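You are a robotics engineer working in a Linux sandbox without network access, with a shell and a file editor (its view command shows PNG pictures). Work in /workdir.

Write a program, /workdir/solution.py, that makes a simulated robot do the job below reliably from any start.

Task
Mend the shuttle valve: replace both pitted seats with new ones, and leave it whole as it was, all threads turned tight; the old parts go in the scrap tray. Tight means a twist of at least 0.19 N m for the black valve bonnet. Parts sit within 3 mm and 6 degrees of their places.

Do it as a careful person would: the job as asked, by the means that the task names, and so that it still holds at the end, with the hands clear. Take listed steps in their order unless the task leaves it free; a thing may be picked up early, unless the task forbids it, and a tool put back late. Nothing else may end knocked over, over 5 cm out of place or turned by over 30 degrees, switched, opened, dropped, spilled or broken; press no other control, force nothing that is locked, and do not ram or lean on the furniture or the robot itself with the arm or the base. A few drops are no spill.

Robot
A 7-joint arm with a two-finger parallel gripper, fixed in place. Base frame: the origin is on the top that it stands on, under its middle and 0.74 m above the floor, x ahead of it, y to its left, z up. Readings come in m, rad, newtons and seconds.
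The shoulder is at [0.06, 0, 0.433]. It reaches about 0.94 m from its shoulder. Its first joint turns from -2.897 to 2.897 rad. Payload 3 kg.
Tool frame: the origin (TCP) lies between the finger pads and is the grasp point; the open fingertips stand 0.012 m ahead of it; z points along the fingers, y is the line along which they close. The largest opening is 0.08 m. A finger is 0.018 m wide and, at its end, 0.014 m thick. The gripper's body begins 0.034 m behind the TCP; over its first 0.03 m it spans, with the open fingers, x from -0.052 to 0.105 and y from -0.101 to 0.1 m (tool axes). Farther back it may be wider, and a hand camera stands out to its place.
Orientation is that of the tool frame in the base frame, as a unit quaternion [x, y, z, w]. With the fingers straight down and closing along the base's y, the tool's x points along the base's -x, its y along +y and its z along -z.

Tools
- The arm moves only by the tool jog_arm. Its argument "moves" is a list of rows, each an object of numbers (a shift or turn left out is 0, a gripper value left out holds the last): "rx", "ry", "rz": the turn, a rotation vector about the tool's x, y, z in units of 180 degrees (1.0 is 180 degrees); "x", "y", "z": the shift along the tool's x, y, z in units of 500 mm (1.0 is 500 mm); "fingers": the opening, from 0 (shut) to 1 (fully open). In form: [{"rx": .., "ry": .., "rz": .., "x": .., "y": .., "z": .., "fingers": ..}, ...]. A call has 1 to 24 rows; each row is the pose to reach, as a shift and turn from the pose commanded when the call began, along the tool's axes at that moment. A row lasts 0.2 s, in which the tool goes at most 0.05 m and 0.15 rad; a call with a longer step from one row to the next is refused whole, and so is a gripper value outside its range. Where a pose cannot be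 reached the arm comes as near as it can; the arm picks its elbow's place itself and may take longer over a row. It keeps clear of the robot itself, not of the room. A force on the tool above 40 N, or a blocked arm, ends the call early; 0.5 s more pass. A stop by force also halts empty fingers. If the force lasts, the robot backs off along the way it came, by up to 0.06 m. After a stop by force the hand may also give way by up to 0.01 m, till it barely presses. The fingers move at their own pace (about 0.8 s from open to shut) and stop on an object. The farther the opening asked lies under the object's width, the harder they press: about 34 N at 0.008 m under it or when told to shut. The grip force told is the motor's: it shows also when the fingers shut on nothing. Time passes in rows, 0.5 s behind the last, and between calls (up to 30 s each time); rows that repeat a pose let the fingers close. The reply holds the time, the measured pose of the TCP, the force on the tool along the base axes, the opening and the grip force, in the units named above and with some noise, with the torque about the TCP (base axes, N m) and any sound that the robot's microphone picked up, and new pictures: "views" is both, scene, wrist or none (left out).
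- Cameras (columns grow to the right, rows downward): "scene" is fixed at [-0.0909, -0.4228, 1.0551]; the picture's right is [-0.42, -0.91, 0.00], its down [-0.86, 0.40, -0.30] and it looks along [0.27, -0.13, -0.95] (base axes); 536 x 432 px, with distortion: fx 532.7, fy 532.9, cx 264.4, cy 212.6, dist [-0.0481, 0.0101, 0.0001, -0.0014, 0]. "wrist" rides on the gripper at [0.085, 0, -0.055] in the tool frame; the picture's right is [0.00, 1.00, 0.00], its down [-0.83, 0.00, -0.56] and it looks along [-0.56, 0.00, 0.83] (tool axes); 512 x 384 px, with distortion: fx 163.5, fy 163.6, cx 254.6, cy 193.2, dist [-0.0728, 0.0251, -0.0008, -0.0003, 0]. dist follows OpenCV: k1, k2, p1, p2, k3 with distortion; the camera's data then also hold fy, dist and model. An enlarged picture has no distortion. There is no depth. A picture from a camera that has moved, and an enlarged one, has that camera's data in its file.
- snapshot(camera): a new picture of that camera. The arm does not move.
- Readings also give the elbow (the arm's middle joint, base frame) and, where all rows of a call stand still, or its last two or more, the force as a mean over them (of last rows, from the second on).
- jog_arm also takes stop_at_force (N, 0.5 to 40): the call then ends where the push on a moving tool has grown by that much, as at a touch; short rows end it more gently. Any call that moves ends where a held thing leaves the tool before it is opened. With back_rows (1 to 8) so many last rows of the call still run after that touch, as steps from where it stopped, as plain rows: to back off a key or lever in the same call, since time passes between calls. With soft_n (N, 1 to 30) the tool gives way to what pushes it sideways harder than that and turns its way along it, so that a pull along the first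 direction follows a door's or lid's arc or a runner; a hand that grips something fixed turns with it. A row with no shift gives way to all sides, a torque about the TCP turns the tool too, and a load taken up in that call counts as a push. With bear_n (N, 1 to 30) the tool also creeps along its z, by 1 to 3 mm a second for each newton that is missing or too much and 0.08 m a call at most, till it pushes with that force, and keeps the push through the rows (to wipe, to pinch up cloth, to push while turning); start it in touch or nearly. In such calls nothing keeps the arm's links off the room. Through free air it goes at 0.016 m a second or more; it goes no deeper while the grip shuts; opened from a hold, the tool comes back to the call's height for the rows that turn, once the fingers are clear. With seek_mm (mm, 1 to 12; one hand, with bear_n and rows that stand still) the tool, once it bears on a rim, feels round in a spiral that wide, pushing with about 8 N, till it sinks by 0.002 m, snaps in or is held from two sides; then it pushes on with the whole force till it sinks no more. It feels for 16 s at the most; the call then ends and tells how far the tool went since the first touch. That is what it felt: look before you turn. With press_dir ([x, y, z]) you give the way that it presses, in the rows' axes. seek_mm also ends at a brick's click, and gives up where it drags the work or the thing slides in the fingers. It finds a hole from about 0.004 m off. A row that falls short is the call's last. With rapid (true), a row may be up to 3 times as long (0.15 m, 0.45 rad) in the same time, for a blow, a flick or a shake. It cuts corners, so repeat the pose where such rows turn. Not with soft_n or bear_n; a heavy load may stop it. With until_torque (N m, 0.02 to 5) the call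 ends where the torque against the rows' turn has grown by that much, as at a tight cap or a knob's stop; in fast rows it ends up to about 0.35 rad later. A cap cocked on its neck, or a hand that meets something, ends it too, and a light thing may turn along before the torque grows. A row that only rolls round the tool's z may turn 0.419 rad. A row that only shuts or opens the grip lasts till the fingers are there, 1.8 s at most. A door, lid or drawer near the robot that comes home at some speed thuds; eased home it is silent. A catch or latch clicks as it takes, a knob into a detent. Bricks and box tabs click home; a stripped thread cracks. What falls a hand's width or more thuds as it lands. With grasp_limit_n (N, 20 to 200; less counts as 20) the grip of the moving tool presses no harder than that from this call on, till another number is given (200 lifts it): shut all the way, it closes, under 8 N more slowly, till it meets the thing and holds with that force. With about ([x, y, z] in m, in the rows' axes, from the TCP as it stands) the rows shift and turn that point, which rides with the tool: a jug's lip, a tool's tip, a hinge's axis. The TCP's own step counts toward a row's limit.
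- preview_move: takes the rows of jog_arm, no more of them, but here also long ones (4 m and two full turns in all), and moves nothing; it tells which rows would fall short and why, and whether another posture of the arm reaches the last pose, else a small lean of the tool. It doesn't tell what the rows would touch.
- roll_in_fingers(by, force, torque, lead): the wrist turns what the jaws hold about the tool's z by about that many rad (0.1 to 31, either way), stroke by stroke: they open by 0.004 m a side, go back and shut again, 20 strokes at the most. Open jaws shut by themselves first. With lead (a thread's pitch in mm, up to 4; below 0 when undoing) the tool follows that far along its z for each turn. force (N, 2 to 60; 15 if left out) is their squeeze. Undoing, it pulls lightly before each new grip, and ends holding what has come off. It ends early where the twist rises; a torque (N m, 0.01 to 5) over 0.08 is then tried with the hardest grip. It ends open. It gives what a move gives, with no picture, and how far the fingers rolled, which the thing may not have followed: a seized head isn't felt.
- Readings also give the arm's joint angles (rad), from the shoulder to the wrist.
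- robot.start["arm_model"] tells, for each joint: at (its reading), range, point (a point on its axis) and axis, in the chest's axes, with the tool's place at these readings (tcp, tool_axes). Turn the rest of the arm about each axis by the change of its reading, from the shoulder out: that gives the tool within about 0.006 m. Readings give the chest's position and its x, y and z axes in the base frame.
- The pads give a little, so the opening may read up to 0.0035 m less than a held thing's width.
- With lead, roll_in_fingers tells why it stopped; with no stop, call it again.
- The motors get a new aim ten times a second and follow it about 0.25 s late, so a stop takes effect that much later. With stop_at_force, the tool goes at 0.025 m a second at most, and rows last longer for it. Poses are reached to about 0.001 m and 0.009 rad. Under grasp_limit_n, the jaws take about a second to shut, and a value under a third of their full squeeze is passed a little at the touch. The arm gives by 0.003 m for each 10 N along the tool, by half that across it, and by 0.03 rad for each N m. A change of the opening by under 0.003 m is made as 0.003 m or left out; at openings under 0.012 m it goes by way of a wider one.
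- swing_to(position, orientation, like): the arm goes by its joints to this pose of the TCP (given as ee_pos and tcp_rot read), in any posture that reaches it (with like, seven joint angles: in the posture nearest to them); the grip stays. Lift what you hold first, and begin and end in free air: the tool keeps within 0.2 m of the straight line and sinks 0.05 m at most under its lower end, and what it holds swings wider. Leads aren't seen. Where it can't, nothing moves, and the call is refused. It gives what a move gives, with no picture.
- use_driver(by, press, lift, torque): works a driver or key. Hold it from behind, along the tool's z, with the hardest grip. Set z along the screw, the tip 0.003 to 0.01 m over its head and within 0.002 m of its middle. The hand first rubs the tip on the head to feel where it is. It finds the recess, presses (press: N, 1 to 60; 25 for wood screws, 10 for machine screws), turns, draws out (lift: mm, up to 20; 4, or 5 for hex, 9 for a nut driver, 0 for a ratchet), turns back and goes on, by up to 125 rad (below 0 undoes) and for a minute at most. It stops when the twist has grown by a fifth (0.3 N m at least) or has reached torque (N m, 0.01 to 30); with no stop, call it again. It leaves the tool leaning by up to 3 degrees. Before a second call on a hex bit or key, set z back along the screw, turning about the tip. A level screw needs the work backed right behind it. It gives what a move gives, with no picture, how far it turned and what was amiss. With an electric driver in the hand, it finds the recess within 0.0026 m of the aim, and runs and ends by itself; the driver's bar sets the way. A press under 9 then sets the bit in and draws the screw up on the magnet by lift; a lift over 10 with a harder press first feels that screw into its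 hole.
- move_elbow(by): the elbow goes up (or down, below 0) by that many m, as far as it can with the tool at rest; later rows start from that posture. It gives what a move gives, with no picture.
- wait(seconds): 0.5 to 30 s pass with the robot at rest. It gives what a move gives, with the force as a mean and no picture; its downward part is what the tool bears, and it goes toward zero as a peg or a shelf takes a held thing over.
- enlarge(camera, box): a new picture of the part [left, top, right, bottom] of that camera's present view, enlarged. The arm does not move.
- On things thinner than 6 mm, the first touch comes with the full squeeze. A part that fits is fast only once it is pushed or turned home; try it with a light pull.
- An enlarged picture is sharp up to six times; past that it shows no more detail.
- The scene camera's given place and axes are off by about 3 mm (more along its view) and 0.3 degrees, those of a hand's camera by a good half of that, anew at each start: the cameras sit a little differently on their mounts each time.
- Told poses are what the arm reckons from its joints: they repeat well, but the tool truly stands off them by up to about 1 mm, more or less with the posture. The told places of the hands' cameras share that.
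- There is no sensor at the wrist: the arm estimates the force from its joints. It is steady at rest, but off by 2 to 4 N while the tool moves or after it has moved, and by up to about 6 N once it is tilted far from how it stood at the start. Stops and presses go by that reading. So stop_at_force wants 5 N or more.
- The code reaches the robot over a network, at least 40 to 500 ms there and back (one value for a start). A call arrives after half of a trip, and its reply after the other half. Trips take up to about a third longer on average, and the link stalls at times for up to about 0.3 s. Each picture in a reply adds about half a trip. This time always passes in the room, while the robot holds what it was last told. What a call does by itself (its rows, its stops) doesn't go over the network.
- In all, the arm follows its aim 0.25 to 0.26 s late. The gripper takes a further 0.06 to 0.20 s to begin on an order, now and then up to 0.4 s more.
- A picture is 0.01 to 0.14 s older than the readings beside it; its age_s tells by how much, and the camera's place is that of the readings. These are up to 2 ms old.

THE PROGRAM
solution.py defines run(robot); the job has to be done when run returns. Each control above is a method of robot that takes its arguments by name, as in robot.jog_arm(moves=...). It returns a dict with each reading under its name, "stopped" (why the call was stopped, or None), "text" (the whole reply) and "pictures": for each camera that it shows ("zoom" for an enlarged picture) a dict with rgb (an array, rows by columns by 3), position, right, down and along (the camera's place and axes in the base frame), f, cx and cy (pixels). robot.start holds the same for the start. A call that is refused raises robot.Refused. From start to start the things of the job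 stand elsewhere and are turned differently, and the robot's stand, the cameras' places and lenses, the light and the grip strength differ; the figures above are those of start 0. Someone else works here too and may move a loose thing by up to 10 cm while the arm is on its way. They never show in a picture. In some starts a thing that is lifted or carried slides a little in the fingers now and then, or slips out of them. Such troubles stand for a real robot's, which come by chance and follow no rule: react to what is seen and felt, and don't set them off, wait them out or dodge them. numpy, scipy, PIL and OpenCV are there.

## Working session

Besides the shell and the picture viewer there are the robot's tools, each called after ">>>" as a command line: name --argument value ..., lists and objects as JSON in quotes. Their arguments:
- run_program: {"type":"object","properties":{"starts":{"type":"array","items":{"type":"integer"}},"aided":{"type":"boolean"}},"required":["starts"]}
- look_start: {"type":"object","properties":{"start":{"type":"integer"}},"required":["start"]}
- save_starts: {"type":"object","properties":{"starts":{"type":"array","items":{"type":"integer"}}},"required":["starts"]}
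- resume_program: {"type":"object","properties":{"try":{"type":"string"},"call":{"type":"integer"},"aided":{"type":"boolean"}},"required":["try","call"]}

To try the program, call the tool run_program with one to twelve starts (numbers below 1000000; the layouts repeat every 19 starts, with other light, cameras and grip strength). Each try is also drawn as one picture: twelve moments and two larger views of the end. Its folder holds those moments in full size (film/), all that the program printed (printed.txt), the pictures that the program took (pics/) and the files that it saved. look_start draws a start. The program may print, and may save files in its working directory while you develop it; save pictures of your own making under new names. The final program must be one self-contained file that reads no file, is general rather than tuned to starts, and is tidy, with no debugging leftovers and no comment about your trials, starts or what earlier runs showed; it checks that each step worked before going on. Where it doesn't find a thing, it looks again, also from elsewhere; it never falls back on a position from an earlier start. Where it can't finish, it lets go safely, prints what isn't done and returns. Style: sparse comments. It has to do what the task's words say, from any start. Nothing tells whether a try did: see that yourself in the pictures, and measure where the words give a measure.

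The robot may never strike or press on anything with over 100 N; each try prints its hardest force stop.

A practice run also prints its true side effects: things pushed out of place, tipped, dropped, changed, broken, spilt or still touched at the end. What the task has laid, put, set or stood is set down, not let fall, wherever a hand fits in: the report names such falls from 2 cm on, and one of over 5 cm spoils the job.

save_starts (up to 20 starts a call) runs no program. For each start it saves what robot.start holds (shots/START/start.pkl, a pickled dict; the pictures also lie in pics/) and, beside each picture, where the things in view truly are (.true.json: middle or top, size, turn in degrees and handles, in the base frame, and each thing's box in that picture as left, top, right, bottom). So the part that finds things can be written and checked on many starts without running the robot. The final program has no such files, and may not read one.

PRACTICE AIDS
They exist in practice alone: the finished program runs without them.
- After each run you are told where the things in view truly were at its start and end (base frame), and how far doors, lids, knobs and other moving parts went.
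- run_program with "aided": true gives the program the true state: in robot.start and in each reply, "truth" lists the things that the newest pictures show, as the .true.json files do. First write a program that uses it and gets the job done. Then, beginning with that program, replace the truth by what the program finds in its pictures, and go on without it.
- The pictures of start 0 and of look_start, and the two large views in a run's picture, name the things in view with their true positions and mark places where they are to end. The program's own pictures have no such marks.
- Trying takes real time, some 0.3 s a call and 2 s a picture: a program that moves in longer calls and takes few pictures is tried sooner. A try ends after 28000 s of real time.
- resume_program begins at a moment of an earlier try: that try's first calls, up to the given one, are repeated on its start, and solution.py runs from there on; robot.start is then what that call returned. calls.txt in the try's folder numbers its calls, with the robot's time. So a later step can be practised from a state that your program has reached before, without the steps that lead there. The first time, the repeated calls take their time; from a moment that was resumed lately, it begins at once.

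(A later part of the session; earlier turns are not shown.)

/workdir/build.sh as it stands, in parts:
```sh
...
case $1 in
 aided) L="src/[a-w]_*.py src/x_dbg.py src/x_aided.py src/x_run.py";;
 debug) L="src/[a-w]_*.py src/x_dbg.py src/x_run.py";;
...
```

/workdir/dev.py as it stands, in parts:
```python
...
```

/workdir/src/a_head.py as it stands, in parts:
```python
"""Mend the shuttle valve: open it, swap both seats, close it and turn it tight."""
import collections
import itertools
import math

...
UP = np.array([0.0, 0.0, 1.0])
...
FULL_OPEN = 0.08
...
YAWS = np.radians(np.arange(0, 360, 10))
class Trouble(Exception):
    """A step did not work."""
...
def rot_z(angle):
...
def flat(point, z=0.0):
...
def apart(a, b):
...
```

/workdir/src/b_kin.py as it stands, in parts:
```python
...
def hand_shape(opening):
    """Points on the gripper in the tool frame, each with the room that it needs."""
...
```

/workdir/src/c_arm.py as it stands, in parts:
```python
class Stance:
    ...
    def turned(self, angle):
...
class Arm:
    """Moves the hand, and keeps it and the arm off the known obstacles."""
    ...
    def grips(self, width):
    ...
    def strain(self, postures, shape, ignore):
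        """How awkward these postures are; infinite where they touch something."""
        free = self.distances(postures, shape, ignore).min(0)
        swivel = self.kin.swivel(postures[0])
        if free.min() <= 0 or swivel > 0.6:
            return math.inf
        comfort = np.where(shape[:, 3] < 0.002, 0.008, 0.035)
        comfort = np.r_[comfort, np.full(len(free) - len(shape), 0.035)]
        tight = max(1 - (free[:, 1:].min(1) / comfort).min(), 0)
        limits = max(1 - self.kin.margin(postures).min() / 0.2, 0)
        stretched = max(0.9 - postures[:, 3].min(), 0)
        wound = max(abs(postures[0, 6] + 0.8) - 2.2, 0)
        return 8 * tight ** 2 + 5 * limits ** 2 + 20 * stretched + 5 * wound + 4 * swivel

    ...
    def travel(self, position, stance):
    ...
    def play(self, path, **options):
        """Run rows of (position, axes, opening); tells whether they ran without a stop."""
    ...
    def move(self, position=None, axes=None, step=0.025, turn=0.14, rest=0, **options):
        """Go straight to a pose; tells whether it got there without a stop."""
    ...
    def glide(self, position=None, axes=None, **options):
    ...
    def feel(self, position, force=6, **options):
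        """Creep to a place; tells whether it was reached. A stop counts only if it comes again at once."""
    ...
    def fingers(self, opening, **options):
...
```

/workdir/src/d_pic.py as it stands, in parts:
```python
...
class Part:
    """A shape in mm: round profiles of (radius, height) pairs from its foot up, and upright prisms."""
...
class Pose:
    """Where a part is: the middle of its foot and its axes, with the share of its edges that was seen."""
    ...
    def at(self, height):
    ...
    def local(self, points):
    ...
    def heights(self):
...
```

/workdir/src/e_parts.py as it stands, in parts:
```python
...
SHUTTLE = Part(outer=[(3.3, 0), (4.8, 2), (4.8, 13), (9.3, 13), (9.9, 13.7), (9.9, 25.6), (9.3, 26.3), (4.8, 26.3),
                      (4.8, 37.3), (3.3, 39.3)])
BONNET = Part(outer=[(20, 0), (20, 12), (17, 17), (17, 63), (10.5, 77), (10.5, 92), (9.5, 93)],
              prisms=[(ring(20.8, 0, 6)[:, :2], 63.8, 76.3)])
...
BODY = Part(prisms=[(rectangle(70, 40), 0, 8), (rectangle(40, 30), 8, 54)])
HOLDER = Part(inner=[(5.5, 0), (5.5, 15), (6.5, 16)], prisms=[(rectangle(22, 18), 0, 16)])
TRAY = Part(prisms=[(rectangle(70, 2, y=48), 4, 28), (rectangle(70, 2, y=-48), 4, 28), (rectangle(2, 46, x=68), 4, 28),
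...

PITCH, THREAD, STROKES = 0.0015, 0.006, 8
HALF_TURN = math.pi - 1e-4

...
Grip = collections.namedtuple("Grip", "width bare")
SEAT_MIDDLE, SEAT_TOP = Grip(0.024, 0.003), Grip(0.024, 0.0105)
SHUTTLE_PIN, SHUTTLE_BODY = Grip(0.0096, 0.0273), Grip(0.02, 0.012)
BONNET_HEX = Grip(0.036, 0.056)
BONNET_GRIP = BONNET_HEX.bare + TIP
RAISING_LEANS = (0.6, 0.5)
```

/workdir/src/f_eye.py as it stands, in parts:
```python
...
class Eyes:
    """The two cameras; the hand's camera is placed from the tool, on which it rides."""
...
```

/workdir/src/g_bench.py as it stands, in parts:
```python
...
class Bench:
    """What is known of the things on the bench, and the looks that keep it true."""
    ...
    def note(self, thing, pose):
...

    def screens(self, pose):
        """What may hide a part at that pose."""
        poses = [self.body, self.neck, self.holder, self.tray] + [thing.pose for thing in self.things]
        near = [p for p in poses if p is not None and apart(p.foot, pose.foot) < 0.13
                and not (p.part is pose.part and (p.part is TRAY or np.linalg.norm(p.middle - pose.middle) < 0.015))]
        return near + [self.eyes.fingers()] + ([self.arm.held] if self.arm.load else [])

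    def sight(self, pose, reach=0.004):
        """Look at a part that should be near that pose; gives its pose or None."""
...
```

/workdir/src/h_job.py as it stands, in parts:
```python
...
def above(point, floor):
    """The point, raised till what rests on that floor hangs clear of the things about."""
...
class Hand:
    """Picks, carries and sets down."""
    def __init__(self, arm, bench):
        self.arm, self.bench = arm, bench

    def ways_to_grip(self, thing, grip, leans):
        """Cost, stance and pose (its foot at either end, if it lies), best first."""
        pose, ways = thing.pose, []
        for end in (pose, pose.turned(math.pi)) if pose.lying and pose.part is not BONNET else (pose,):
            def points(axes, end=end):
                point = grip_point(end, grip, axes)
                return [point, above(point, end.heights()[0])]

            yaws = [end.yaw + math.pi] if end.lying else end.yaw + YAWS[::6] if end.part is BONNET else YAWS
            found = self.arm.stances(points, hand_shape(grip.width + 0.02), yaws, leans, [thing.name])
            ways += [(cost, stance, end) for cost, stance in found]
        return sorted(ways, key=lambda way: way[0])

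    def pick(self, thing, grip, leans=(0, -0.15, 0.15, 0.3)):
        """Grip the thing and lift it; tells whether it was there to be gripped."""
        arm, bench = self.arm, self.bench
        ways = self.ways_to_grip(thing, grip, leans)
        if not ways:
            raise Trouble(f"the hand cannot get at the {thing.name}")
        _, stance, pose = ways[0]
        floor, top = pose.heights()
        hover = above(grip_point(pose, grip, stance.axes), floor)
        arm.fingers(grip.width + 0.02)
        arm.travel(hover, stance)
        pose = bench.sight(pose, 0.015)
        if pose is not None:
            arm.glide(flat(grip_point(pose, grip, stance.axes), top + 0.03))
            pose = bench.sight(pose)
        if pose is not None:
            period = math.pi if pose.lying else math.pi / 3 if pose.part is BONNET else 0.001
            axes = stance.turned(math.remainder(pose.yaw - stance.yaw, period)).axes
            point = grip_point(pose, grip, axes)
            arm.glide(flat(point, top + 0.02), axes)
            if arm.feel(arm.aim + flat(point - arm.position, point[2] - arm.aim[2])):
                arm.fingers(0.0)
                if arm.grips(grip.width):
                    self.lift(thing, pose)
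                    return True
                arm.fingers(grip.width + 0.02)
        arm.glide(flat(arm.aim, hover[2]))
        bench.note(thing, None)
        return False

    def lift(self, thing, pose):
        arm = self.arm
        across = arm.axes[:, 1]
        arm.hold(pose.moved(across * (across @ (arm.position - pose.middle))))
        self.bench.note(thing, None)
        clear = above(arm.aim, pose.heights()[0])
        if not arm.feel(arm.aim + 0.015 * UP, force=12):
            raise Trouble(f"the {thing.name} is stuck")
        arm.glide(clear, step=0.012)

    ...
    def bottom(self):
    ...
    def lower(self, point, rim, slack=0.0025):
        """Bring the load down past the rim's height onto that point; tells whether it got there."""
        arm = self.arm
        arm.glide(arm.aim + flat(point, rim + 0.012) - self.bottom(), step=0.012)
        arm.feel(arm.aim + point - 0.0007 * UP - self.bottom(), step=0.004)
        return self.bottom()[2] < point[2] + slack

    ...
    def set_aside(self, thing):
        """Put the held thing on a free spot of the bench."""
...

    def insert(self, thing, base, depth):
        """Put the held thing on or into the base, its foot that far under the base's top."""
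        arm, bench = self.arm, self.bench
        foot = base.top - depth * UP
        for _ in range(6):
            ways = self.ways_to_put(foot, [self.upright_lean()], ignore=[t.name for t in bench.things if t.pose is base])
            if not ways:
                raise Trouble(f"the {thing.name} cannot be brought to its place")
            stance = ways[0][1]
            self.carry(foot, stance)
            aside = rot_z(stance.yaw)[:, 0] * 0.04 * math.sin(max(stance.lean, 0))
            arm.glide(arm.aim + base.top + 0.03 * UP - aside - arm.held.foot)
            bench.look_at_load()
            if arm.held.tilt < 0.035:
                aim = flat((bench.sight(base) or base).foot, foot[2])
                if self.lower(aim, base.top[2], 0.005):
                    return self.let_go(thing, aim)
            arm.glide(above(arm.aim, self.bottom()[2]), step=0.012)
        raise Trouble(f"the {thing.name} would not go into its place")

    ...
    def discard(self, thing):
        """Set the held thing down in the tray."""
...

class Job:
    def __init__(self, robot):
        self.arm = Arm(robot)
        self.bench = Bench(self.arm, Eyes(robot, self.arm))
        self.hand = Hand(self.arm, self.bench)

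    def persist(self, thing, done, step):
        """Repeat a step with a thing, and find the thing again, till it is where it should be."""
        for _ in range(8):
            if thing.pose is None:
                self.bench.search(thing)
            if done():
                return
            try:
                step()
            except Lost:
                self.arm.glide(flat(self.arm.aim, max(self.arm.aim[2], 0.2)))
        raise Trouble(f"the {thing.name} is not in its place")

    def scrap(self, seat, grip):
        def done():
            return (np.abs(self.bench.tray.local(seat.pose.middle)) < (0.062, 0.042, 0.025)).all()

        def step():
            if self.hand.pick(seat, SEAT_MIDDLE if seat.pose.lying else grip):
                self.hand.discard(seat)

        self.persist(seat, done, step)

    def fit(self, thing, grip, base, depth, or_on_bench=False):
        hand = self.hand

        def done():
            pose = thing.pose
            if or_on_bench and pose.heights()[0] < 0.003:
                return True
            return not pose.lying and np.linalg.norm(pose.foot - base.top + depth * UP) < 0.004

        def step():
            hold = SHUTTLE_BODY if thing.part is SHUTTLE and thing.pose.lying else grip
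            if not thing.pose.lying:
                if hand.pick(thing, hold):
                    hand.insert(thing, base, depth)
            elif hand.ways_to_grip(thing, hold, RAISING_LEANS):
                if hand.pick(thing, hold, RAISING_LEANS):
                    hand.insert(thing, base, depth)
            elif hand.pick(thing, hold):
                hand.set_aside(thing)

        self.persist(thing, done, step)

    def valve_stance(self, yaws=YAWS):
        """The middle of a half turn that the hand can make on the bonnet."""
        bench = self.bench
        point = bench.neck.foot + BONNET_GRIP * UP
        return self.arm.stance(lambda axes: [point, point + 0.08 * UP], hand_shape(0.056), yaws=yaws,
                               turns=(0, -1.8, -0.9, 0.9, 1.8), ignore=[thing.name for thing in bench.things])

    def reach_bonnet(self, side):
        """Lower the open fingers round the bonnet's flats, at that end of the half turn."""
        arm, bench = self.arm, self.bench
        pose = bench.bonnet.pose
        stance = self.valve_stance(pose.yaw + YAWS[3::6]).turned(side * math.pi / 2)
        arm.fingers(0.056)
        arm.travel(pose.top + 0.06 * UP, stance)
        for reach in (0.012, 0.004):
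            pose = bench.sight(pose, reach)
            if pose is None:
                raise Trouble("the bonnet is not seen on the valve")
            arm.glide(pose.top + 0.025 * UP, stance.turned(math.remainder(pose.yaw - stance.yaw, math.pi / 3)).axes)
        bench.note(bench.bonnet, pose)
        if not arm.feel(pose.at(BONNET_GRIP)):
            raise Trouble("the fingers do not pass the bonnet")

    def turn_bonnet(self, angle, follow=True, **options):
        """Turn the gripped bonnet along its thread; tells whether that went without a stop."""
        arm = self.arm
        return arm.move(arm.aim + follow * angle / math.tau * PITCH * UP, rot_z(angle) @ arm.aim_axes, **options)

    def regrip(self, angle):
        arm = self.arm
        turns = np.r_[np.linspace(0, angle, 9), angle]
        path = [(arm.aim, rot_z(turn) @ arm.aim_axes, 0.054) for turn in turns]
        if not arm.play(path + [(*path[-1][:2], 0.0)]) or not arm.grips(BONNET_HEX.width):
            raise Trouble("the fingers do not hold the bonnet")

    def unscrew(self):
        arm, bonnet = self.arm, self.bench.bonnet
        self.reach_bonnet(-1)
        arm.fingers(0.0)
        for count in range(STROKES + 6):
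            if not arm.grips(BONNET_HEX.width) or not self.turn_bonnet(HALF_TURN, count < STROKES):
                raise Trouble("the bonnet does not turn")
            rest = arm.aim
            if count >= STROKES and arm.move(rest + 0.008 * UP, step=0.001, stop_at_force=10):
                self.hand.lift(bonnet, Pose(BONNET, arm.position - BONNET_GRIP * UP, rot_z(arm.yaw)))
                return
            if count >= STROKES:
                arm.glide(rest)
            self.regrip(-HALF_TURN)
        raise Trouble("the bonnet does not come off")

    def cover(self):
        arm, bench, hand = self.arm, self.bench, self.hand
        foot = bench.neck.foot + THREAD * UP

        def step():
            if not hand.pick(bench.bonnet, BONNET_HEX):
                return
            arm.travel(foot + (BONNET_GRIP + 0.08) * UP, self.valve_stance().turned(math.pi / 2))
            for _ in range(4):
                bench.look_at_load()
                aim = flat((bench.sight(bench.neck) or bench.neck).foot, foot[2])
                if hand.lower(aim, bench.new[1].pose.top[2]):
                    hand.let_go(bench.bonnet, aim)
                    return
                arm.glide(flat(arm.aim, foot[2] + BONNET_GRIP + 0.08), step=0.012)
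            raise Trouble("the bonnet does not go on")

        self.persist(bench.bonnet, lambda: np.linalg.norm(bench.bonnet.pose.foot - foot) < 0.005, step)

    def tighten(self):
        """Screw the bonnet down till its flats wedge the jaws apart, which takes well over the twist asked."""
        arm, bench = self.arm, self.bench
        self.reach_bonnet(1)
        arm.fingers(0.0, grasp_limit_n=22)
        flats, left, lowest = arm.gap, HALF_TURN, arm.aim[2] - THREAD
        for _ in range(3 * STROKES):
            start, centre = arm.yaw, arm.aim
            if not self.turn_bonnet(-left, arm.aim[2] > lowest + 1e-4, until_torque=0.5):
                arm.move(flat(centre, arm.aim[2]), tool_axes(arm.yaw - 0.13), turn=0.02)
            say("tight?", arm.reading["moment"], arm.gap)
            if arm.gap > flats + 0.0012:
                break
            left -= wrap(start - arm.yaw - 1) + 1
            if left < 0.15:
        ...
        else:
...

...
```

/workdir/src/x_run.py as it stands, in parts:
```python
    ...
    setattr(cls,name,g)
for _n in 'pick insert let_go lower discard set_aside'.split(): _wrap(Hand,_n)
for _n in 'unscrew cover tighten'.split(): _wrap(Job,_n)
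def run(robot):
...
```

```bash
cd /workdir && cp -r src src_ctx2 && python - <<'P'
import re
p='src/h_job.py'; s=open(p).read()
head=s[:s.index('class Job:')]
head=head.replace('''        arm.glide(arm.aim + flat(point, rim + 0.012) - self.bottom(), step=0.012)
        arm.feel(arm.aim + point - 0.0007 * UP - self.bottom(), step=0.004)
        return self.bottom()[2] < point[2] + slack''','''        arm.glide(arm.aim + flat(point, rim + 0.008) - self.bottom(), step=0.012)
        goal = arm.aim + point - self.bottom()
        if arm.feel(goal + 0.002 * UP, step=0.002):
            arm.feel(goal - 0.0007 * UP, step=0.0007)
        return self.bottom()[2] < point[2] + slack''')
head=head.replace('''        self.arm, self.bench = arm, bench

    def ways_to_grip''','''        self.arm, self.bench, self.holding = arm, bench, None

    def ways_to_grip''')
head=head.replace('''        self.bench.note(thing, None)
        clear =''','''        self.holding = thing
        self.bench.note(thing, None)
        clear =''')
head=head.replace('''    def insert(self, thing, base, depth):
        """Put the held thing on or into the base, its foot that far under the base's top."""''','''    def insert(self, thing, base, depth, guide):
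        """Put the held thing on or into the base, its foot that far under the base's top, in line with the guide."""''')
head=head.replace("(bench.sight(base) or base).foot","(bench.sight(guide) or guide).foot")
head=head.replace("ignore=[t.name for t in bench.things if t.pose is base])","ignore=bench.stacked(base))")
head=head.replace("end.yaw + YAWS[::6] if end.part is BONNET else YAWS","end.yaw + YAWS[::6] if grip is BONNET_HEX else YAWS")
head=head.replace("math.pi / 3 if pose.part is BONNET else 0.001","math.pi / 3 if grip is BONNET_HEX else 0.001")
head=head.rstrip('\n')+'''

    def withdraw(self):
        """Put down what is held, open the fingers and lift the hand clear."""
        arm = self.arm
        if arm.load is not None:
            with contextlib.suppress(Trouble):
                arm.feel(above(arm.aim, self.bottom()[2]), force=12)
                self.set_aside(self.holding)
        if arm.load is not None:
            with contextlib.suppress(Trouble):
                arm.feel(arm.aim - self.bottom()[2] * UP, step=0.002)
        arm.load = None
        with contextlib.suppress(Trouble):
            if arm.opening < arm.gap - 0.002:
                arm.fingers(min(arm.gap + 0.014, FULL_OPEN), grasp_limit_n=200)
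            arm.feel(flat(arm.aim, max(arm.aim[2], 0.2)), force=12)


'''
job='''class Job:
    def __init__(self, robot):
        self.arm = Arm(robot)
        self.bench = Bench(self.arm, Eyes(robot, self.arm))
        self.hand = Hand(self.arm, self.bench)

    def persist(self, thing, done, step):
        """Repeat a step with a thing, and find the thing again, till it is where it should be."""
        troubles = 0
        for _ in range(12):
            if thing.pose is None:
                self.bench.search(thing)
            if done():
                return
            try:
                step()
            except Trouble as trouble:
                troubles += not isinstance(trouble, Lost)
                if troubles > 2:
                    raise
                self.hand.withdraw()
        raise Trouble(f"the {thing.name} is not in its place")

    def scrap(self, seat, grip):
        def step():
            if self.hand.pick(seat, SEAT_MIDDLE if seat.pose.lying else grip):
                self.hand.discard(seat)

        self.persist(seat, lambda: self.bench.in_tray(seat.pose), step)

    def fit(self, thing, grip, base, depth, guide=None, or_on_bench=False):
        hand = self.hand

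        def done():
            pose = thing.pose
            if or_on_bench and pose.heights()[0] < 0.003:
                return True
            return not pose.lying and np.linalg.norm(pose.foot - base.top + depth * UP) < 0.004

        def step():
            hold = LYING_GRIPS.get(thing.part, grip) if thing.pose.lying else grip
            if thing.pose.lying and not hand.ways_to_grip(thing, hold, RAISING_LEANS):
                if hand.pick(thing, hold):
                    hand.set_aside(thing)
            elif hand.pick(thing, hold, RAISING_LEANS if thing.pose.lying else LEANS):
                hand.insert(thing, base, depth, guide or base)

        self.persist(thing, done, step)

    def reach_bonnet(self, side):
        """Lower the open fingers round the bonnet's flats, at that end of a stroke."""
        arm, bench = self.arm, self.bench
        pose = bench.bonnet.pose
        point = pose.at(BONNET_GRIP)
        middle = arm.stance(lambda axes: [point, point + 0.08 * UP], hand_shape(0.056), yaws=pose.yaw + YAWS[::6],
                            turns=(0, -1.3, 1.3), ignore=bench.stacked(pose))
        stance = middle.turned(side * STROKE / 2)
        arm.fingers(0.056)
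        arm.travel(pose.top + 0.06 * UP, stance)
        for reach in (0.012, 0.004):
            pose = bench.sight(pose, reach)
            if pose is None:
                raise Trouble("the bonnet is not seen on the valve")
            arm.glide(pose.top + 0.025 * UP, stance.turned(math.remainder(pose.yaw - stance.yaw, math.pi / 3)).axes)
        bench.note(bench.bonnet, pose)
        if not arm.feel(pose.at(BONNET_GRIP)):
            raise Trouble("the fingers do not pass the bonnet")

    def turn_bonnet(self, angle, follow):
        arm = self.arm
        arm.glide(arm.aim + follow * angle / math.tau * PITCH * UP, rot_z(angle) @ arm.aim_axes)

    def grip_bonnet(self, after_turning=0.0, **options):
        arm = self.arm
        turns = np.linspace(0, after_turning, 7) if after_turning else [0.0]
        path = [(arm.aim, rot_z(turn) @ arm.aim_axes, 0.054) for turn in (*turns, after_turning)]
        if not arm.play(path + [(*path[-1][:2], 0.0)], **options) or not arm.grips(BONNET_HEX.width):
            raise Trouble("the fingers do not hold the bonnet")

    def unscrew(self):
        arm = self.arm
        self.reach_bonnet(-1)
        self.grip_bonnet()
        for count in range(STROKES + 9):
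            self.turn_bonnet(STROKE, count < STROKES)
            if count >= STROKES:
                rest = arm.aim
                if arm.move(rest + 0.008 * UP, step=0.001, stop_at_force=10):
                    return self.hand.lift(self.bench.bonnet, Pose(BONNET, arm.position - BONNET_GRIP * UP, rot_z(arm.yaw)))
                arm.glide(rest)
            self.grip_bonnet(-STROKE)
        raise Trouble("the bonnet does not come off")

    def open(self):
        bonnet = self.bench.bonnet

        def step():
            self.unscrew()
            self.hand.set_aside(bonnet)

        self.persist(bonnet, lambda: bonnet.pose.lying or apart(bonnet.pose.foot, self.bench.neck.foot) > 0.02, step)

    def screw_down(self):
        """Turn till the bonnet's flats wedge the jaws apart, which takes well over the twist asked."""
        arm = self.arm
        self.grip_bonnet(grasp_limit_n=20)
        flats = arm.gap
        for count in range(STROKES + 9):
            pieces = 1 if count < STROKES - 1 else 14
            for _ in range(pieces):
                self.turn_bonnet(-STROKE / pieces, count < STROKES)
                if arm.gap > flats + 0.0012:
                    return
            self.grip_bonnet(STROKE)
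        raise Trouble("the bonnet does not get tight")

    def tighten(self):
        arm, bench = self.arm, self.bench
        self.reach_bonnet(1)
        self.screw_down()
        shut = Pose(BONNET, bench.neck.foot, rot_z(arm.yaw))
        arm.fingers(0.056, grasp_limit_n=200)
        arm.glide(arm.aim + 0.055 * UP)
        bench.note(bench.bonnet, bench.sight(shut))

    def mend(self):
        bench = self.bench
        bench.survey()
        self.open()
        self.scrap(bench.old[0], SEAT_MIDDLE)
        self.fit(bench.shuttle, SHUTTLE_PIN, bench.holder, 0.011, or_on_bench=True)
        self.scrap(bench.old[1], SEAT_TOP)
        self.fit(bench.new[0], SEAT_TOP, bench.neck, 0.0085)
        self.fit(bench.shuttle, SHUTTLE_PIN, bench.new[0].pose, 0.013)
        self.fit(bench.new[1], SEAT_MIDDLE, bench.shuttle.pose, 0.013)
        self.fit(bench.bonnet, BONNET_HEX, bench.new[1].pose, 0.055, bench.neck)
        self.tighten()
'''
head=head.replace("leans=(0, -0.15, 0.15, 0.3)):","leans=LEANS):")
open(p,'w').write(head+job)
p='src/e_parts.py'; s=open(p).read()
s=s.replace('''PITCH, THREAD, STROKES = 0.0015, 0.006, 8
HALF_TURN = math.pi - 1e-4''','''PITCH, STROKE, STROKES = 0.0015, math.tau / 3, 12''')
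s=s.replace('''BONNET_HEX = Grip(0.036, 0.056)''','''BONNET_HEX, BONNET_BARREL = Grip(0.036, 0.056), Grip(0.034, 0.035)''')
s=s.replace('''RAISING_LEANS = (0.6, 0.5)''','''LYING_GRIPS = {SHUTTLE: SHUTTLE_BODY, BONNET: BONNET_BARREL}
LEANS, RAISING_LEANS = (0, -0.15, 0.15, 0.3), (0.6, 0.5)''')
s=s.replace("HOLDER = Part(inner=[(5.5, 0), (5.5, 15), (6.5, 16)]","HOLDER = Part(inner=[(5.5, 5), (5.5, 15), (6.5, 16)]")
open(p,'w').write(s)
p='src/a_head.py'; s=open(p).read()
s=s.replace("import collections\n","import collections\nimport contextlib\n"); open(p,'w').write(s)
p='src/c_arm.py'; s=open(p).read()
s=s.replace('''wound = max(abs(postures[0, 6] + 0.8) - 2.2, 0)''','''wound = max(np.abs(postures[:, 6] + 0.8).max() - 1.5, 0)''').replace("5 * wound +","2 * wound ** 2 +")
open(p,'w').write(s)
p='src/g_bench.py'; s=open(p).read()
s=s.replace('''    def screens(self, pose):''','''    def stacked(self, pose):
        """The names of the loose things that stand in line with that pose."""
        return [thing.name for thing in self.things if thing.pose is not None and apart(thing.pose.foot, pose.foot) < 0.006]

    def in_tray(self, pose):
        return (np.abs(self.tray.local(pose.middle)) < (0.062, 0.042, 0.025)).all()

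    def screens(self, pose):''')
open(p,'w').write(s)
p='src/x_run.py'; s=open(p).read()
s=s.replace("'unscrew cover tighten'","'unscrew screw_down tighten'").replace("discard set_aside'","discard set_aside withdraw'")
open(p,'w').write(s)
P
./build.sh aided && echo ok
```

```text
ok
```

>>> run_program --starts '[13,14,15,17,18]' --aided true

```text
start 13: the program ran to its end; ended at 579 s after 396 calls; force stops 2, the hardest at 40 N; side effects: none; picture: runs/019_start13/film.png
truly, at the start (base frame, m): new seat middle [0.323, -0.552, 0.011], turned 151.0 degrees; new seat middle [0.323, -0.366, 0.011], turned 147.0 degrees; black valve bonnet middle [0.152, -0.286, 0.099], turned 135.0 degrees; red bonnet cap middle [0.152, -0.286, 0.139], turned 135.0 degrees; scrap tray top [0.4, -0.725, 0.004], turned 159.0 degrees
truly, at the end (base frame, m): black valve bonnet middle [0.152, -0.286, 0.105], turned 160.0 degrees; red bonnet cap middle [0.152, -0.286, 0.145], turned 160.0 degrees; pitted seat middle [0.401, -0.726, 0.015], turned -8.0 degrees; pitted seat middle [0.381, -0.689, 0.015], turned 104.0 degrees; scrap tray top [0.4, -0.725, 0.004], turned 159.0 degrees; shuttle valve leaflet middle [0.0, -0.58, 0.133], turned 154.0 degrees
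!! insert new lower seat    the new lower seat would not go into its place t 397.8 # 244
!! lower    the hand has met something t 557.8 # 362
!! set_aside bonnet there is no clear way for the arm t 562.4 # 367
search bonnet
  wrist [([0.152, -0.286, 0.105], 0)]
!! tighten there is no clear way for the arm t 579.2 # 377
FAILED there is no clear way for the arm

start 14: the program ran to its end; ended at 554 s after 386 calls; force stops 0; side effects: none; picture: runs/019_start14/film.png
truly, at the start (base frame, m): new seat middle [0.184, -0.65, 0.011], turned 109.0 degrees; new seat middle [0.042, -0.531, 0.011], turned -123.0 degrees; black valve bonnet middle [0.308, -0.668, 0.099], turned -45.0 degrees; red bonnet cap middle [0.308, -0.668, 0.139], turned -45.0 degrees; scrap tray top [0.219, -0.418, 0.004], turned 83.0 degrees; shuttle valve leaflet middle [0.497, -0.287, 0.133], turned -52.0 degrees; scrap tray middle [0.219, -0.418, 0.014], turned 83.0 degrees
truly, at the end (base frame, m): new seat middle [0.046, -0.468, 0.011], turned -19.0 degrees; brass shuttle middle [0.174, -0.548, 0.025], turned -55.0 degrees; new seat middle [0.042, -0.531, 0.011], turned -123.0 degrees; black valve bonnet middle [0.04, -0.38, 0.044], turned 40.0 degrees; red bonnet cap middle [0.04, -0.38, 0.085], turned 40.0 degrees; pitted seat middle [0.214, -0.448, 0.015], turned -122.0 degrees; pitted seat middle [0.218, -0.418, 0.015], turned -52.0 degrees; scrap tray top [0.219, -0.418, 0.004], turned 83.0 degrees; scrap tray middle [0.219, -0.418, 0.014], turned 83.0 degrees
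!! pick new lower seat   a part slipped out of the fingers t 242.8 # 139
search new lower seat
  wrist [([0.177, -0.679, 0.012], 90)]
!! pick new lower seat  a part slipped out of the fingers t 549.5 # 385
FAILED the new lower seat is not in its place

start 15: the program ran to its end; ended at 235 s after 121 calls; force stops 0; side effects: none; picture: runs/019_start15/film.png
truly, at the start (base frame, m): new seat middle [0.295, 0.168, 0.011], turned -159.0 degrees; new seat middle [0.273, 0.227, 0.011], turned 29.0 degrees; black valve bonnet middle [0.527, 0.449, 0.099], turned 45.0 degrees; red bonnet cap middle [0.527, 0.449, 0.139], turned 45.0 degrees; scrap tray top [0.501, 0.192, 0.004], turned 111.0 degrees; scrap tray middle [0.501, 0.192, 0.014], turned 111.0 degrees
truly, at the end (base frame, m): new seat middle [0.295, 0.168, 0.011], turned -159.0 degrees; brass shuttle middle [0.407, 0.315, 0.025], turned 105.0 degrees; new seat middle [0.273, 0.227, 0.011], turned 29.0 degrees; black valve bonnet middle [0.361, 0.219, 0.044], turned 140.0 degrees; red bonnet cap middle [0.361, 0.219, 0.085], turned 140.0 degrees; pitted seat middle [0.528, 0.451, 0.073], turned 26.0 degrees; pitted seat middle [0.492, 0.219, 0.015], turned 36.0 degrees; scrap tray top [0.501, 0.192, 0.004], turned 111.0 degrees; scrap tray middle [0.501, 0.192, 0.014], turned 111.0 degrees; shuttle valve leaflet middle [0.204, 0.534, 0.133], turned 53.0 degrees
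!! pick old lower seat  a part slipped out of the fingers t 227.4 # 115
search old lower seat
  wrist [([0.528, 0.451, 0.073], 60)]
  scene [([0.528, 0.451, 0.073], 60)]
FAILED search failed

start 17: the program ran to its end; ended at 244 s after 154 calls; force stops 0; side effects: none; picture: runs/019_start17/film.png
truly, at the start (base frame, m): new seat middle [0.182, -0.468, 0.011], turned -46.0 degrees; new seat middle [0.109, -0.263, 0.011], turned -24.0 degrees; black valve bonnet middle [0.145, -0.69, 0.099], turned -90.0 degrees; red bonnet cap middle [0.145, -0.69, 0.139], turned -90.0 degrees; scrap tray top [0.21, -0.304, 0.004], turned -89.0 degrees
truly, at the end (base frame, m): brass shuttle middle [0.135, -0.51, 0.025], turned 118.0 degrees; new seat middle [0.109, -0.263, 0.011], turned -24.0 degrees; black valve bonnet middle [0.08, -0.38, 0.044], turned 20.0 degrees; red bonnet cap middle [0.08, -0.38, 0.085], turned 20.0 degrees; pitted seat middle [0.145, -0.691, 0.069], turned -90.0 degrees; pitted seat middle [0.209, -0.335, 0.015], turned -47.0 degrees; scrap tray top [0.21, -0.304, 0.004], turned -89.0 degrees; shuttle valve leaflet middle [0.462, -0.602, 0.133], turned -87.0 degrees; scrap tray middle [0.21, -0.304, 0.014], turned -89.0 degrees
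search old upper seat
  wrist [([0.144, -0.691, 0.104], 0)]
search old lower seat
  wrist [([0.145, -0.691, 0.069], 0)]
search old lower seat
  wrist [([0.145, -0.691, 0.069], 0)]
search old lower seat
  wrist [([0.145, -0.691, 0.069], 0)]
  scene [([0.145, -0.691, 0.069], 0)]
FAILED search failed

start 18: the program ran to its end; ended at 488 s after 338 calls; force stops 0; side effects: sv seat1 is still touched; picture: runs/019_start18/film.png
truly, at the start (base frame, m): new seat middle [0.4, 0.52, 0.011], turned 32.0 degrees; new seat middle [0.197, 0.761, 0.011], turned 106.0 degrees; black valve bonnet middle [0.195, 0.36, 0.099], turned -90.0 degrees; red bonnet cap middle [0.195, 0.36, 0.139], turned -90.0 degrees; scrap tray top [0.058, 0.604, 0.004], turned 139.0 degrees
truly, at the end (base frame, m): new seat middle [0.195, 0.361, 0.069], turned 60.0 degrees; brass shuttle middle [0.195, 0.361, 0.087], turned -70.0 degrees; new seat middle [0.193, 0.358, 0.212], turned -130.0 degrees; black valve bonnet middle [0.04, 0.36, 0.044], turned 10.0 degrees; red bonnet cap middle [0.04, 0.36, 0.085], turned 10.0 degrees; pitted seat middle [0.057, 0.604, 0.015], turned -145.0 degrees; pitted seat middle [0.023, 0.638, 0.015], turned -60.0 degrees; scrap tray top [0.058, 0.604, 0.004], turned 139.0 degrees; scrap tray middle [0.058, 0.604, 0.014], turned 139.0 degrees
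!! insert new upper seat    the new upper seat would not go into its place t 335.2 # 227
!! insert new upper seat    the new upper seat would not go into its place t 408.2 # 282
!! insert new upper seat    the new upper seat would not go into its place t 488.3 # 338
FAILED the new upper seat would not go into its place
```

```bash
cd /workdir && grep -n "match\|==\|!!" runs/019_start13/trace.txt | sed -n '38,75p' | cut -c1-120; echo; grep -n "match\|==\|!!" runs/019_start17/trace.txt | cut -c1-120 | sed -n '8,50p'
```

```text
173:     match SEAT sup 0.82 foot [323.8, -551.2, -0.4] d [0.0, 0.1, -0.3] tilt 0.0 yaw -0.0
179:== insert new lower seat   
184:     match SEAT sup 0.76 foot [149.8, -291.3, 96.2] d [0.0, 0.2, -0.8] tilt 16.9 yaw 178.9
209:     match SEAT sup 0.87 foot [157.3, -290.2, 97.2] d [0.1, 0.1, 0.3] tilt 17.4 yaw -111.2
215:     match SEAT sup 0.76 foot [150.3, -291.7, 95.8] d [-0.3, -0.0, -0.2] tilt 17.2 yaw 178.9
240:     match SEAT sup 0.88 foot [157.1, -290.2, 96.2] d [0.1, 0.3, 0.2] tilt 17.3 yaw -111.1
246:     match SEAT sup 0.77 foot [150.3, -291.6, 96.5] d [-0.2, 0.0, -0.3] tilt 17.3 yaw 179.0
275:     match SEAT sup 0.87 foot [155.6, -289.8, 96.6] d [-0.1, 0.2, 0.3] tilt 17.0 yaw -111.1
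277:!! insert the new lower seat would not go into its place
278:== withdraw
280:== set_aside new lower seat
285:     match SEAT sup 0.75 foot [361.4, -577.0, 112.8] d [-0.1, 0.2, -0.2] tilt 17.2 yaw 169.1
286:== lower  
290:== let_go new lower seat 
293:     match SEAT sup 0.74 foot [362.3, -577.0, -0.6] d [2.3, 3.0, -0.6] tilt 0.0 yaw 169.1
296:== pick new lower seat  
300:     match SEAT sup 0.74 foot [363.0, -576.3, -0.6] d [0.7, 0.6, -0.0] tilt 0.0 yaw 169.1
302:     match SEAT sup 0.78 foot [363.1, -576.3, -0.6] d [0.1, 0.0, -0.0] tilt 0.0 yaw 169.1
308:== insert new lower seat   
313:     match SEAT sup 0.84 foot [151.9, -286.0, 96.0] d [0.2, 0.1, 0.0] tilt 0.4 yaw 109.2
314:     match NECK sup 0.60 foot [151.8, -286.2, 54.2] d [-0.2, -0.2, 0.2] tilt 0.0 yaw 135.0
315:== lower   
319:== let_go new lower seat 
322:     match SEAT sup 0.84 foot [152.0, -286.0, 58.1] d [0.2, 0.2, 0.1] tilt 0.0 yaw 109.2
324:== pick shuttle  
328:     match SHUTTLE sup 0.60 foot [287.4, -406.6, 4.6] d [0.2, -0.3, -0.0] tilt 0.0 yaw -159.8
330:     match SHUTTLE sup 0.66 foot [287.5, -406.6, 4.4] d [0.1, -0.0, -0.2] tilt 0.0 yaw -159.8
336:== insert shuttle   
345:     match SHUTTLE sup 0.74 foot [151.9, -286.3, 109.3] d [0.4, -0.4, -0.4] tilt 0.2 yaw -129.9
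346:     match SEAT sup 0.80 foot [151.4, -286.8, 58.0] d [-0.6, -0.8, -0.0] tilt 0.0 yaw 109.2
347:== lower   
351:== let_go shuttle 
354:     match SHUTTLE sup 0.68 foot [151.3, -286.2, 66.9] d [-0.2, 0.5, -0.1] tilt 0.0 yaw -129.9
356:== pick new upper seat  
360:     match SEAT sup 0.67 foot [323.7, -366.0, -0.1] d [0.7, -0.0, -0.1] tilt 0.0 yaw 0.0
362:     match SEAT sup 0.82 foot [323.7, -365.9, -0.5] d [-0.1, 0.1, -0.4] tilt 0.0 yaw 0.0
368:== insert new upper seat   
377:     match SEAT sup 0.74 foot [151.4, -286.4, 135.2] d [0.2, -0.2, -0.4] tilt 0.1 yaw 39.7

63:     match BONNET sup 0.46 foot [81.2, -380.9, 0.3] d [1.2, -0.9, 0.3] tilt 0.0 yaw -159.8
65:== pick old upper seat 
70:     match SEAT sup 0.39 foot [145.4, -691.3, 93.6] d [0.4, -1.3, 0.6] tilt 0.0 yaw -0.0
75:     match SEAT sup 0.49 foot [145.2, -691.4, 93.6] d [2.3, 10.5, -11.2] tilt 0.0 yaw -0.0
76:== pick old upper seat 
80:     match SEAT sup 0.71 foot [145.0, -691.9, 94.4] d [-0.2, -0.5, 0.8] tilt 0.0 yaw -0.0
82:     match SEAT sup 0.76 foot [144.5, -692.0, 95.3] d [-0.4, -0.0, 0.9] tilt 0.0 yaw -0.1
88:== discard old upper seat
92:     match SEAT sup 0.75 foot [210.9, -334.2, 110.5] d [0.6, -0.4, 0.4] tilt 0.2 yaw 40.8
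93:     match TRAY sup 0.49 foot [210.1, -305.3, -0.1] d [0.1, -1.3, -0.1] tilt 0.0 yaw -88.9
94:== lower  
102:== let_go old upper seat 
105:     match SEAT sup 0.59 foot [210.5, -334.5, 5.8] d [-0.2, 0.8, 1.4] tilt 0.0 yaw 40.7
107:== pick shuttle  
112:     match SHUTTLE sup 0.43 foot [146.4, -691.5, 67.1] d [1.4, -1.5, 0.1] tilt 0.0 yaw 0.0
114:     match SHUTTLE sup 0.49 foot [146.6, -691.3, 67.4] d [0.1, 0.2, 0.3] tilt 0.0 yaw -0.0
120:== insert shuttle   
124:     match SHUTTLE sup 0.73 foot [134.4, -509.1, 48.4] d [-0.4, 0.7, 2.2] tilt 0.9 yaw -150.2
125:     match HOLDER sup 0.59 foot [134.2, -511.0, 0.4] d [-0.8, -1.0, 0.4] tilt 0.0 yaw -89.8
126:== lower   
134:== let_go shuttle 
137:     match SHUTTLE sup 0.48 foot [133.6, -511.1, 5.2] d [-0.6, -0.1, 0.2] tilt 0.0 yaw -150.2
139:== pick old lower seat 
143:     match SEAT sup 0.38 foot [143.9, -691.9, 58.3] d [-1.1, -1.9, 0.3] tilt 0.0 yaw -0.0
148:     match SEAT sup 0.42 foot [143.8, -691.9, 58.3] d [-0.1, 10.1, -11.6] tilt 0.0 yaw -0.0
149:== pick old lower seat 
153:     match SEAT sup 0.43 foot [143.6, -691.7, 58.6] d [-0.2, 0.2, 0.3] tilt 0.0 yaw -0.0
155:     match SEAT sup 0.36 foot [144.1, -692.0, 58.9] d [0.6, -0.3, 0.3] tilt 0.0 yaw -0.0
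160:     match SEAT sup 0.43 foot [144.1, -691.5, 58.2] d [0.2, 10.5, -11.6] tilt 0.0 yaw -0.0
161:== pick old lower seat 
165:     match SEAT sup 0.38 foot [143.8, -692.1, 58.3] d [-0.3, -0.6, 0.1] tilt 0.0 yaw -0.0
170:     match SEAT sup 0.39 foot [143.7, -692.1, 58.3] d [-0.1, 9.9, -11.6] tilt 0.0 yaw -0.0
172:     match SEAT sup 0.19 foot [131.5, -697.0, 69.9] d [-12.4, 5.0, 0.0] tilt 90.0 yaw 48.6
```

```bash
cd /workdir && grep -n -B9 -A3 '!! pick' runs/019_start14/trace.txt | head -24 | sed -E 's/ q \[[^]]*\]//' | cut -c1-230; echo; grep -B7 -A3 '!! pick' runs/019_start15/trace.txt | sed -E 's/ q \[[^]]*\]//' | cut -c1-230; echo; grep -A12 'insert new upper' runs/019_start18/trace.txt | grep match | head -3;  grep -A28 'insert bonnet' runs/019_start13/trace.txt | sed -E 's/ q \[[^]]*\]//' | cut -c1-200|head -22; python fits.py 019_start17 SEAT SHUTTLE
```

```text
146-     match SEAT sup 0.75 foot [184.0, -650.8, 0.0] d [0.0, -0.8, 0.0] tilt 0.0 yaw 0.0
147-  #132 jog_a t 235.6 [0.1837, -0.651, 0.0526] F [-0.5, 0.5, 0.8] Mz 0.07 g 0.044  
148-     match SEAT sup 0.76 foot [184.4, -650.7, 0.4] d [0.4, 0.0, 0.3] tilt 0.0 yaw 0.0
149-  #134 jog_a t 236.7 [0.1837, -0.6511, 0.0421] F [-1.2, -0.2, 1.0] Mz 0.08 g 0.044  
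150-  #135 jog_a t 238.1 [0.1848, -0.6499, 0.0227] F [-0.8, 2.2, 0.3] Mz 0.17 g 0.044  
151-  #136 jog_a t 239.3 [0.1846, -0.6499, 0.0227] F [-0.9, 2.0, -0.1] Mz 0.13 g 0.023  
152-  #137 jog_a t 240.5 [0.1847, -0.6498, 0.0377] F [-1.9, -2.3, -1.0] Mz -0.01 g 0.023  
153-  #138 jog_a t 241.7 [0.1849, -0.6504, 0.0787] F [-1.1, -1.5, -1.2] Mz -0.04 g 0.0 stopped in row 4: the held thing left the tool; the commande 
154-  #139 wait t 242.8 [0.1849, -0.6503, 0.0791] F [-1.2, 0.1, -0.4] Mz 0.0 g 0.0  
155:!! pick a part slipped out of the fingers
156-== withdraw
157-  #140 jog_a t 248.3 [0.1852, -0.6504, 0.2007] F [-2.0, 0.0, -0.8] Mz -0.01 g 0.0  
158-SEARCH new lower seat
--
446-     match SEAT sup 0.65 foot [69.3, -456.7, 12.1] d [-0.1, -0.3, 0.1] tilt 90.0 yaw -20.2
447-  #378 jog_a t 540.9 [0.0872, -0.4636, 0.0538] F [-0.9, -0.2, 0.9] Mz 0.11 g 0.0443  
448-     match SEAT sup 0.64 foot [69.1, -456.3, 12.1] d [-0.1, 0.4, 0.0] tilt 90.0 yaw -19.9
449-  #380 jog_a t 542.1 [0.0871, -0.4629, 0.0436] F [-1.8, 1.6, 1.3] Mz 0.16 g 0.0443  
450-  #381 jog_a t 543.9 [0.087, -0.4633, 0.0141] F [-1.6, 0.5, 3.2] Mz 0.07 g 0.0443  
451-  #382 jog_a t 545.1 [0.0869, -0.4634, 0.0142] F [-1.7, 1.3, 6.0] Mz 0.05 g 0.0224  
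452-  #383 jog_a t 546.4 [0.0869, -0.4632, 0.0291] F [-2.2, -1.7, -0.6] Mz 0.05 g 0.0224  
453-  #384 jog_a t 548.4 [0.0878, -0.4625, 0.1135] F [-0.5, 0.2, -0.2] Mz 0.12 g 0.0 stopped in row 8: the held thing left the tool; the commande 
454-  #385 wait t 549.5 [0.0878, -0.4625, 0.1134] F [-0.6, -0.4, -0.5] Mz 0.13 g 0.0  
455:!! pick a part slipped out of the fingers

     match SEAT sup 0.68 foot [525.9, 448.6, 58.8] d [-0.0, 0.3, 0.9] tilt 0.0 yaw -0.0
  #110 jog_a t 219.4 [0.5258, 0.4484, 0.1] F [0.0, -0.4, 2.5] Mz 0.08 g 0.0437  
  #111 jog_a t 221.0 [0.5259, 0.4486, 0.0811] F [-0.2, -1.1, 0.9] Mz 0.03 g 0.0437  
  #112 jog_a t 222.9 [0.5258, 0.4486, 0.0811] F [0.0, -1.0, 1.2] Mz 0.04 g 0.023  
  #113 jog_a t 224.3 [0.5258, 0.4484, 0.0961] F [-0.6, -0.9, 0.9] Mz 0.01 g 0.023  
  #114 jog_a t 226.1 [0.5257, 0.4486, 0.1463] F [0.3, 0.6, 0.3] Mz -0.14 g 0.0 stopped in row 5: the held thing left the tool; the commande 
  #115 wait t 227.4 [0.5257, 0.4486, 0.1463] F [0.2, 0.4, 0.4] Mz -0.12 g 0.0  
!! pick a part slipped out of the fingers
== withdraw
  #116 jog_a t 230.3 [0.5257, 0.4485, 0.2004] F [-0.1, -0.3, 1.9] Mz -0.05 g 0.0  
SEARCH old lower seat

     match SEAT sup 0.75 foot [198.0, 366.1, 136.5] d [-0.0, -0.3, 0.2] tilt 17.0 yaw -10.1
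     match SEAT sup 0.74 foot [197.3, 366.7, 136.6] d [-0.1, 0.1, -0.1] tilt 17.0 yaw -10.3
     match SEAT sup 0.78 foot [195.4, 360.9, 136.1] d [-0.1, -0.1, 0.0] tilt 17.4 yaw -31.1
== insert bonnet   
  #347 swing t 536.6 [0.1681, -0.4555, 0.2733] F [0.6, -1.6, -3.8] Mz -0.05 g 0.0359  
   REFUSED swing_to it found no way there; nothing moved
  #348 jog_a t 537.8 [0.1434, -0.4272, 0.2691] F [0.5, -2.6, -4.6] Mz -0.3 g 0.0359  
  #349 jog_a t 538.8 [0.133, -0.3911, 0.2514] F [0.3, -1.8, -4.5] Mz -0.04 g 0.0359  
  #350 jog_a t 540.2 [0.1357, -0.3449, 0.2233] F [-0.6, -1.7, -3.9] Mz -0.14 g 0.0359  
  #351 jog_a t 541.4 [0.1502, -0.2862, 0.1927] F [1.0, -2.4, -3.7] Mz -0.16 g 0.0359  
  #352 wait t 542.5 [0.1503, -0.2866, 0.193] F [1.2, -2.3, -3.9] Mz -0.16 g 0.0359  
  #353 jog_a t 543.4 [0.1525, -0.2866, 0.2124] F [-0.6, -0.5, -3.5] Mz -0.21 g 0.0359  
     match BONNET sup 0.61 foot [153.4, -286.8, 144.2] d [0.2, -0.1, -0.5] tilt 0.2 yaw -80.1
     match NECK sup 0.58 foot [152.3, -286.2, 54.1] d [0.3, -0.2, 0.1] tilt 0.0 yaw 135.0
== lower   
  #356 jog_a t 545.1 [0.1514, -0.2859, 0.1913] F [-0.7, -1.8, -2.3] Mz -0.16 g 0.0359  
  #357 jog_a t 550.7 [0.1514, -0.2861, 0.1434] F [0.1, -1.7, -3.4] Mz -0.09 g 0.0359  
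  #358 jog_a t 552.7 [0.1511, -0.2864, 0.13] F [0.4, -0.9, -3.3] Mz -0.14 g 0.0359  
  #359 jog_a t 554.2 [0.1518, -0.2864, 0.1282] F [1.2, 1.3, 3.3] Mz -0.09 g 0.0359 stopped in row 4: the force on the tool changed by as much a 
  #360 wait t 555.4 [0.1518, -0.2864, 0.1283] F [3.0, -8.7, -24.7] Mz -0.03 g 0.0359  
  #361 jog_a t 556.7 [0.1518, -0.2864, 0.1287] F [-1.8, 7.3, 17.2] Mz -0.12 g 0.0359 stopped in row 1: the force on the tool passed its limit at  ['stops so far: 1, the hardest at 40 N']
  #362 wait t 557.8 [0.1515, -0.286, 0.1289] F [2.0, -3.2, -15.8] Mz -0.02 g 0.0359  ['stops so far: 1, the hardest at 40 N']
!! lower the hand has met something
== withdraw
  #363 jog_a t 558.6 [0.1516, -0.286, 0.129] F [-0.8, 7.1, 13.0] Mz -0.1 g 0.0359 stopped in row 1: the force on the tool changed by as much a ['stops so far: 1, the hardest at 40 N']
18
```

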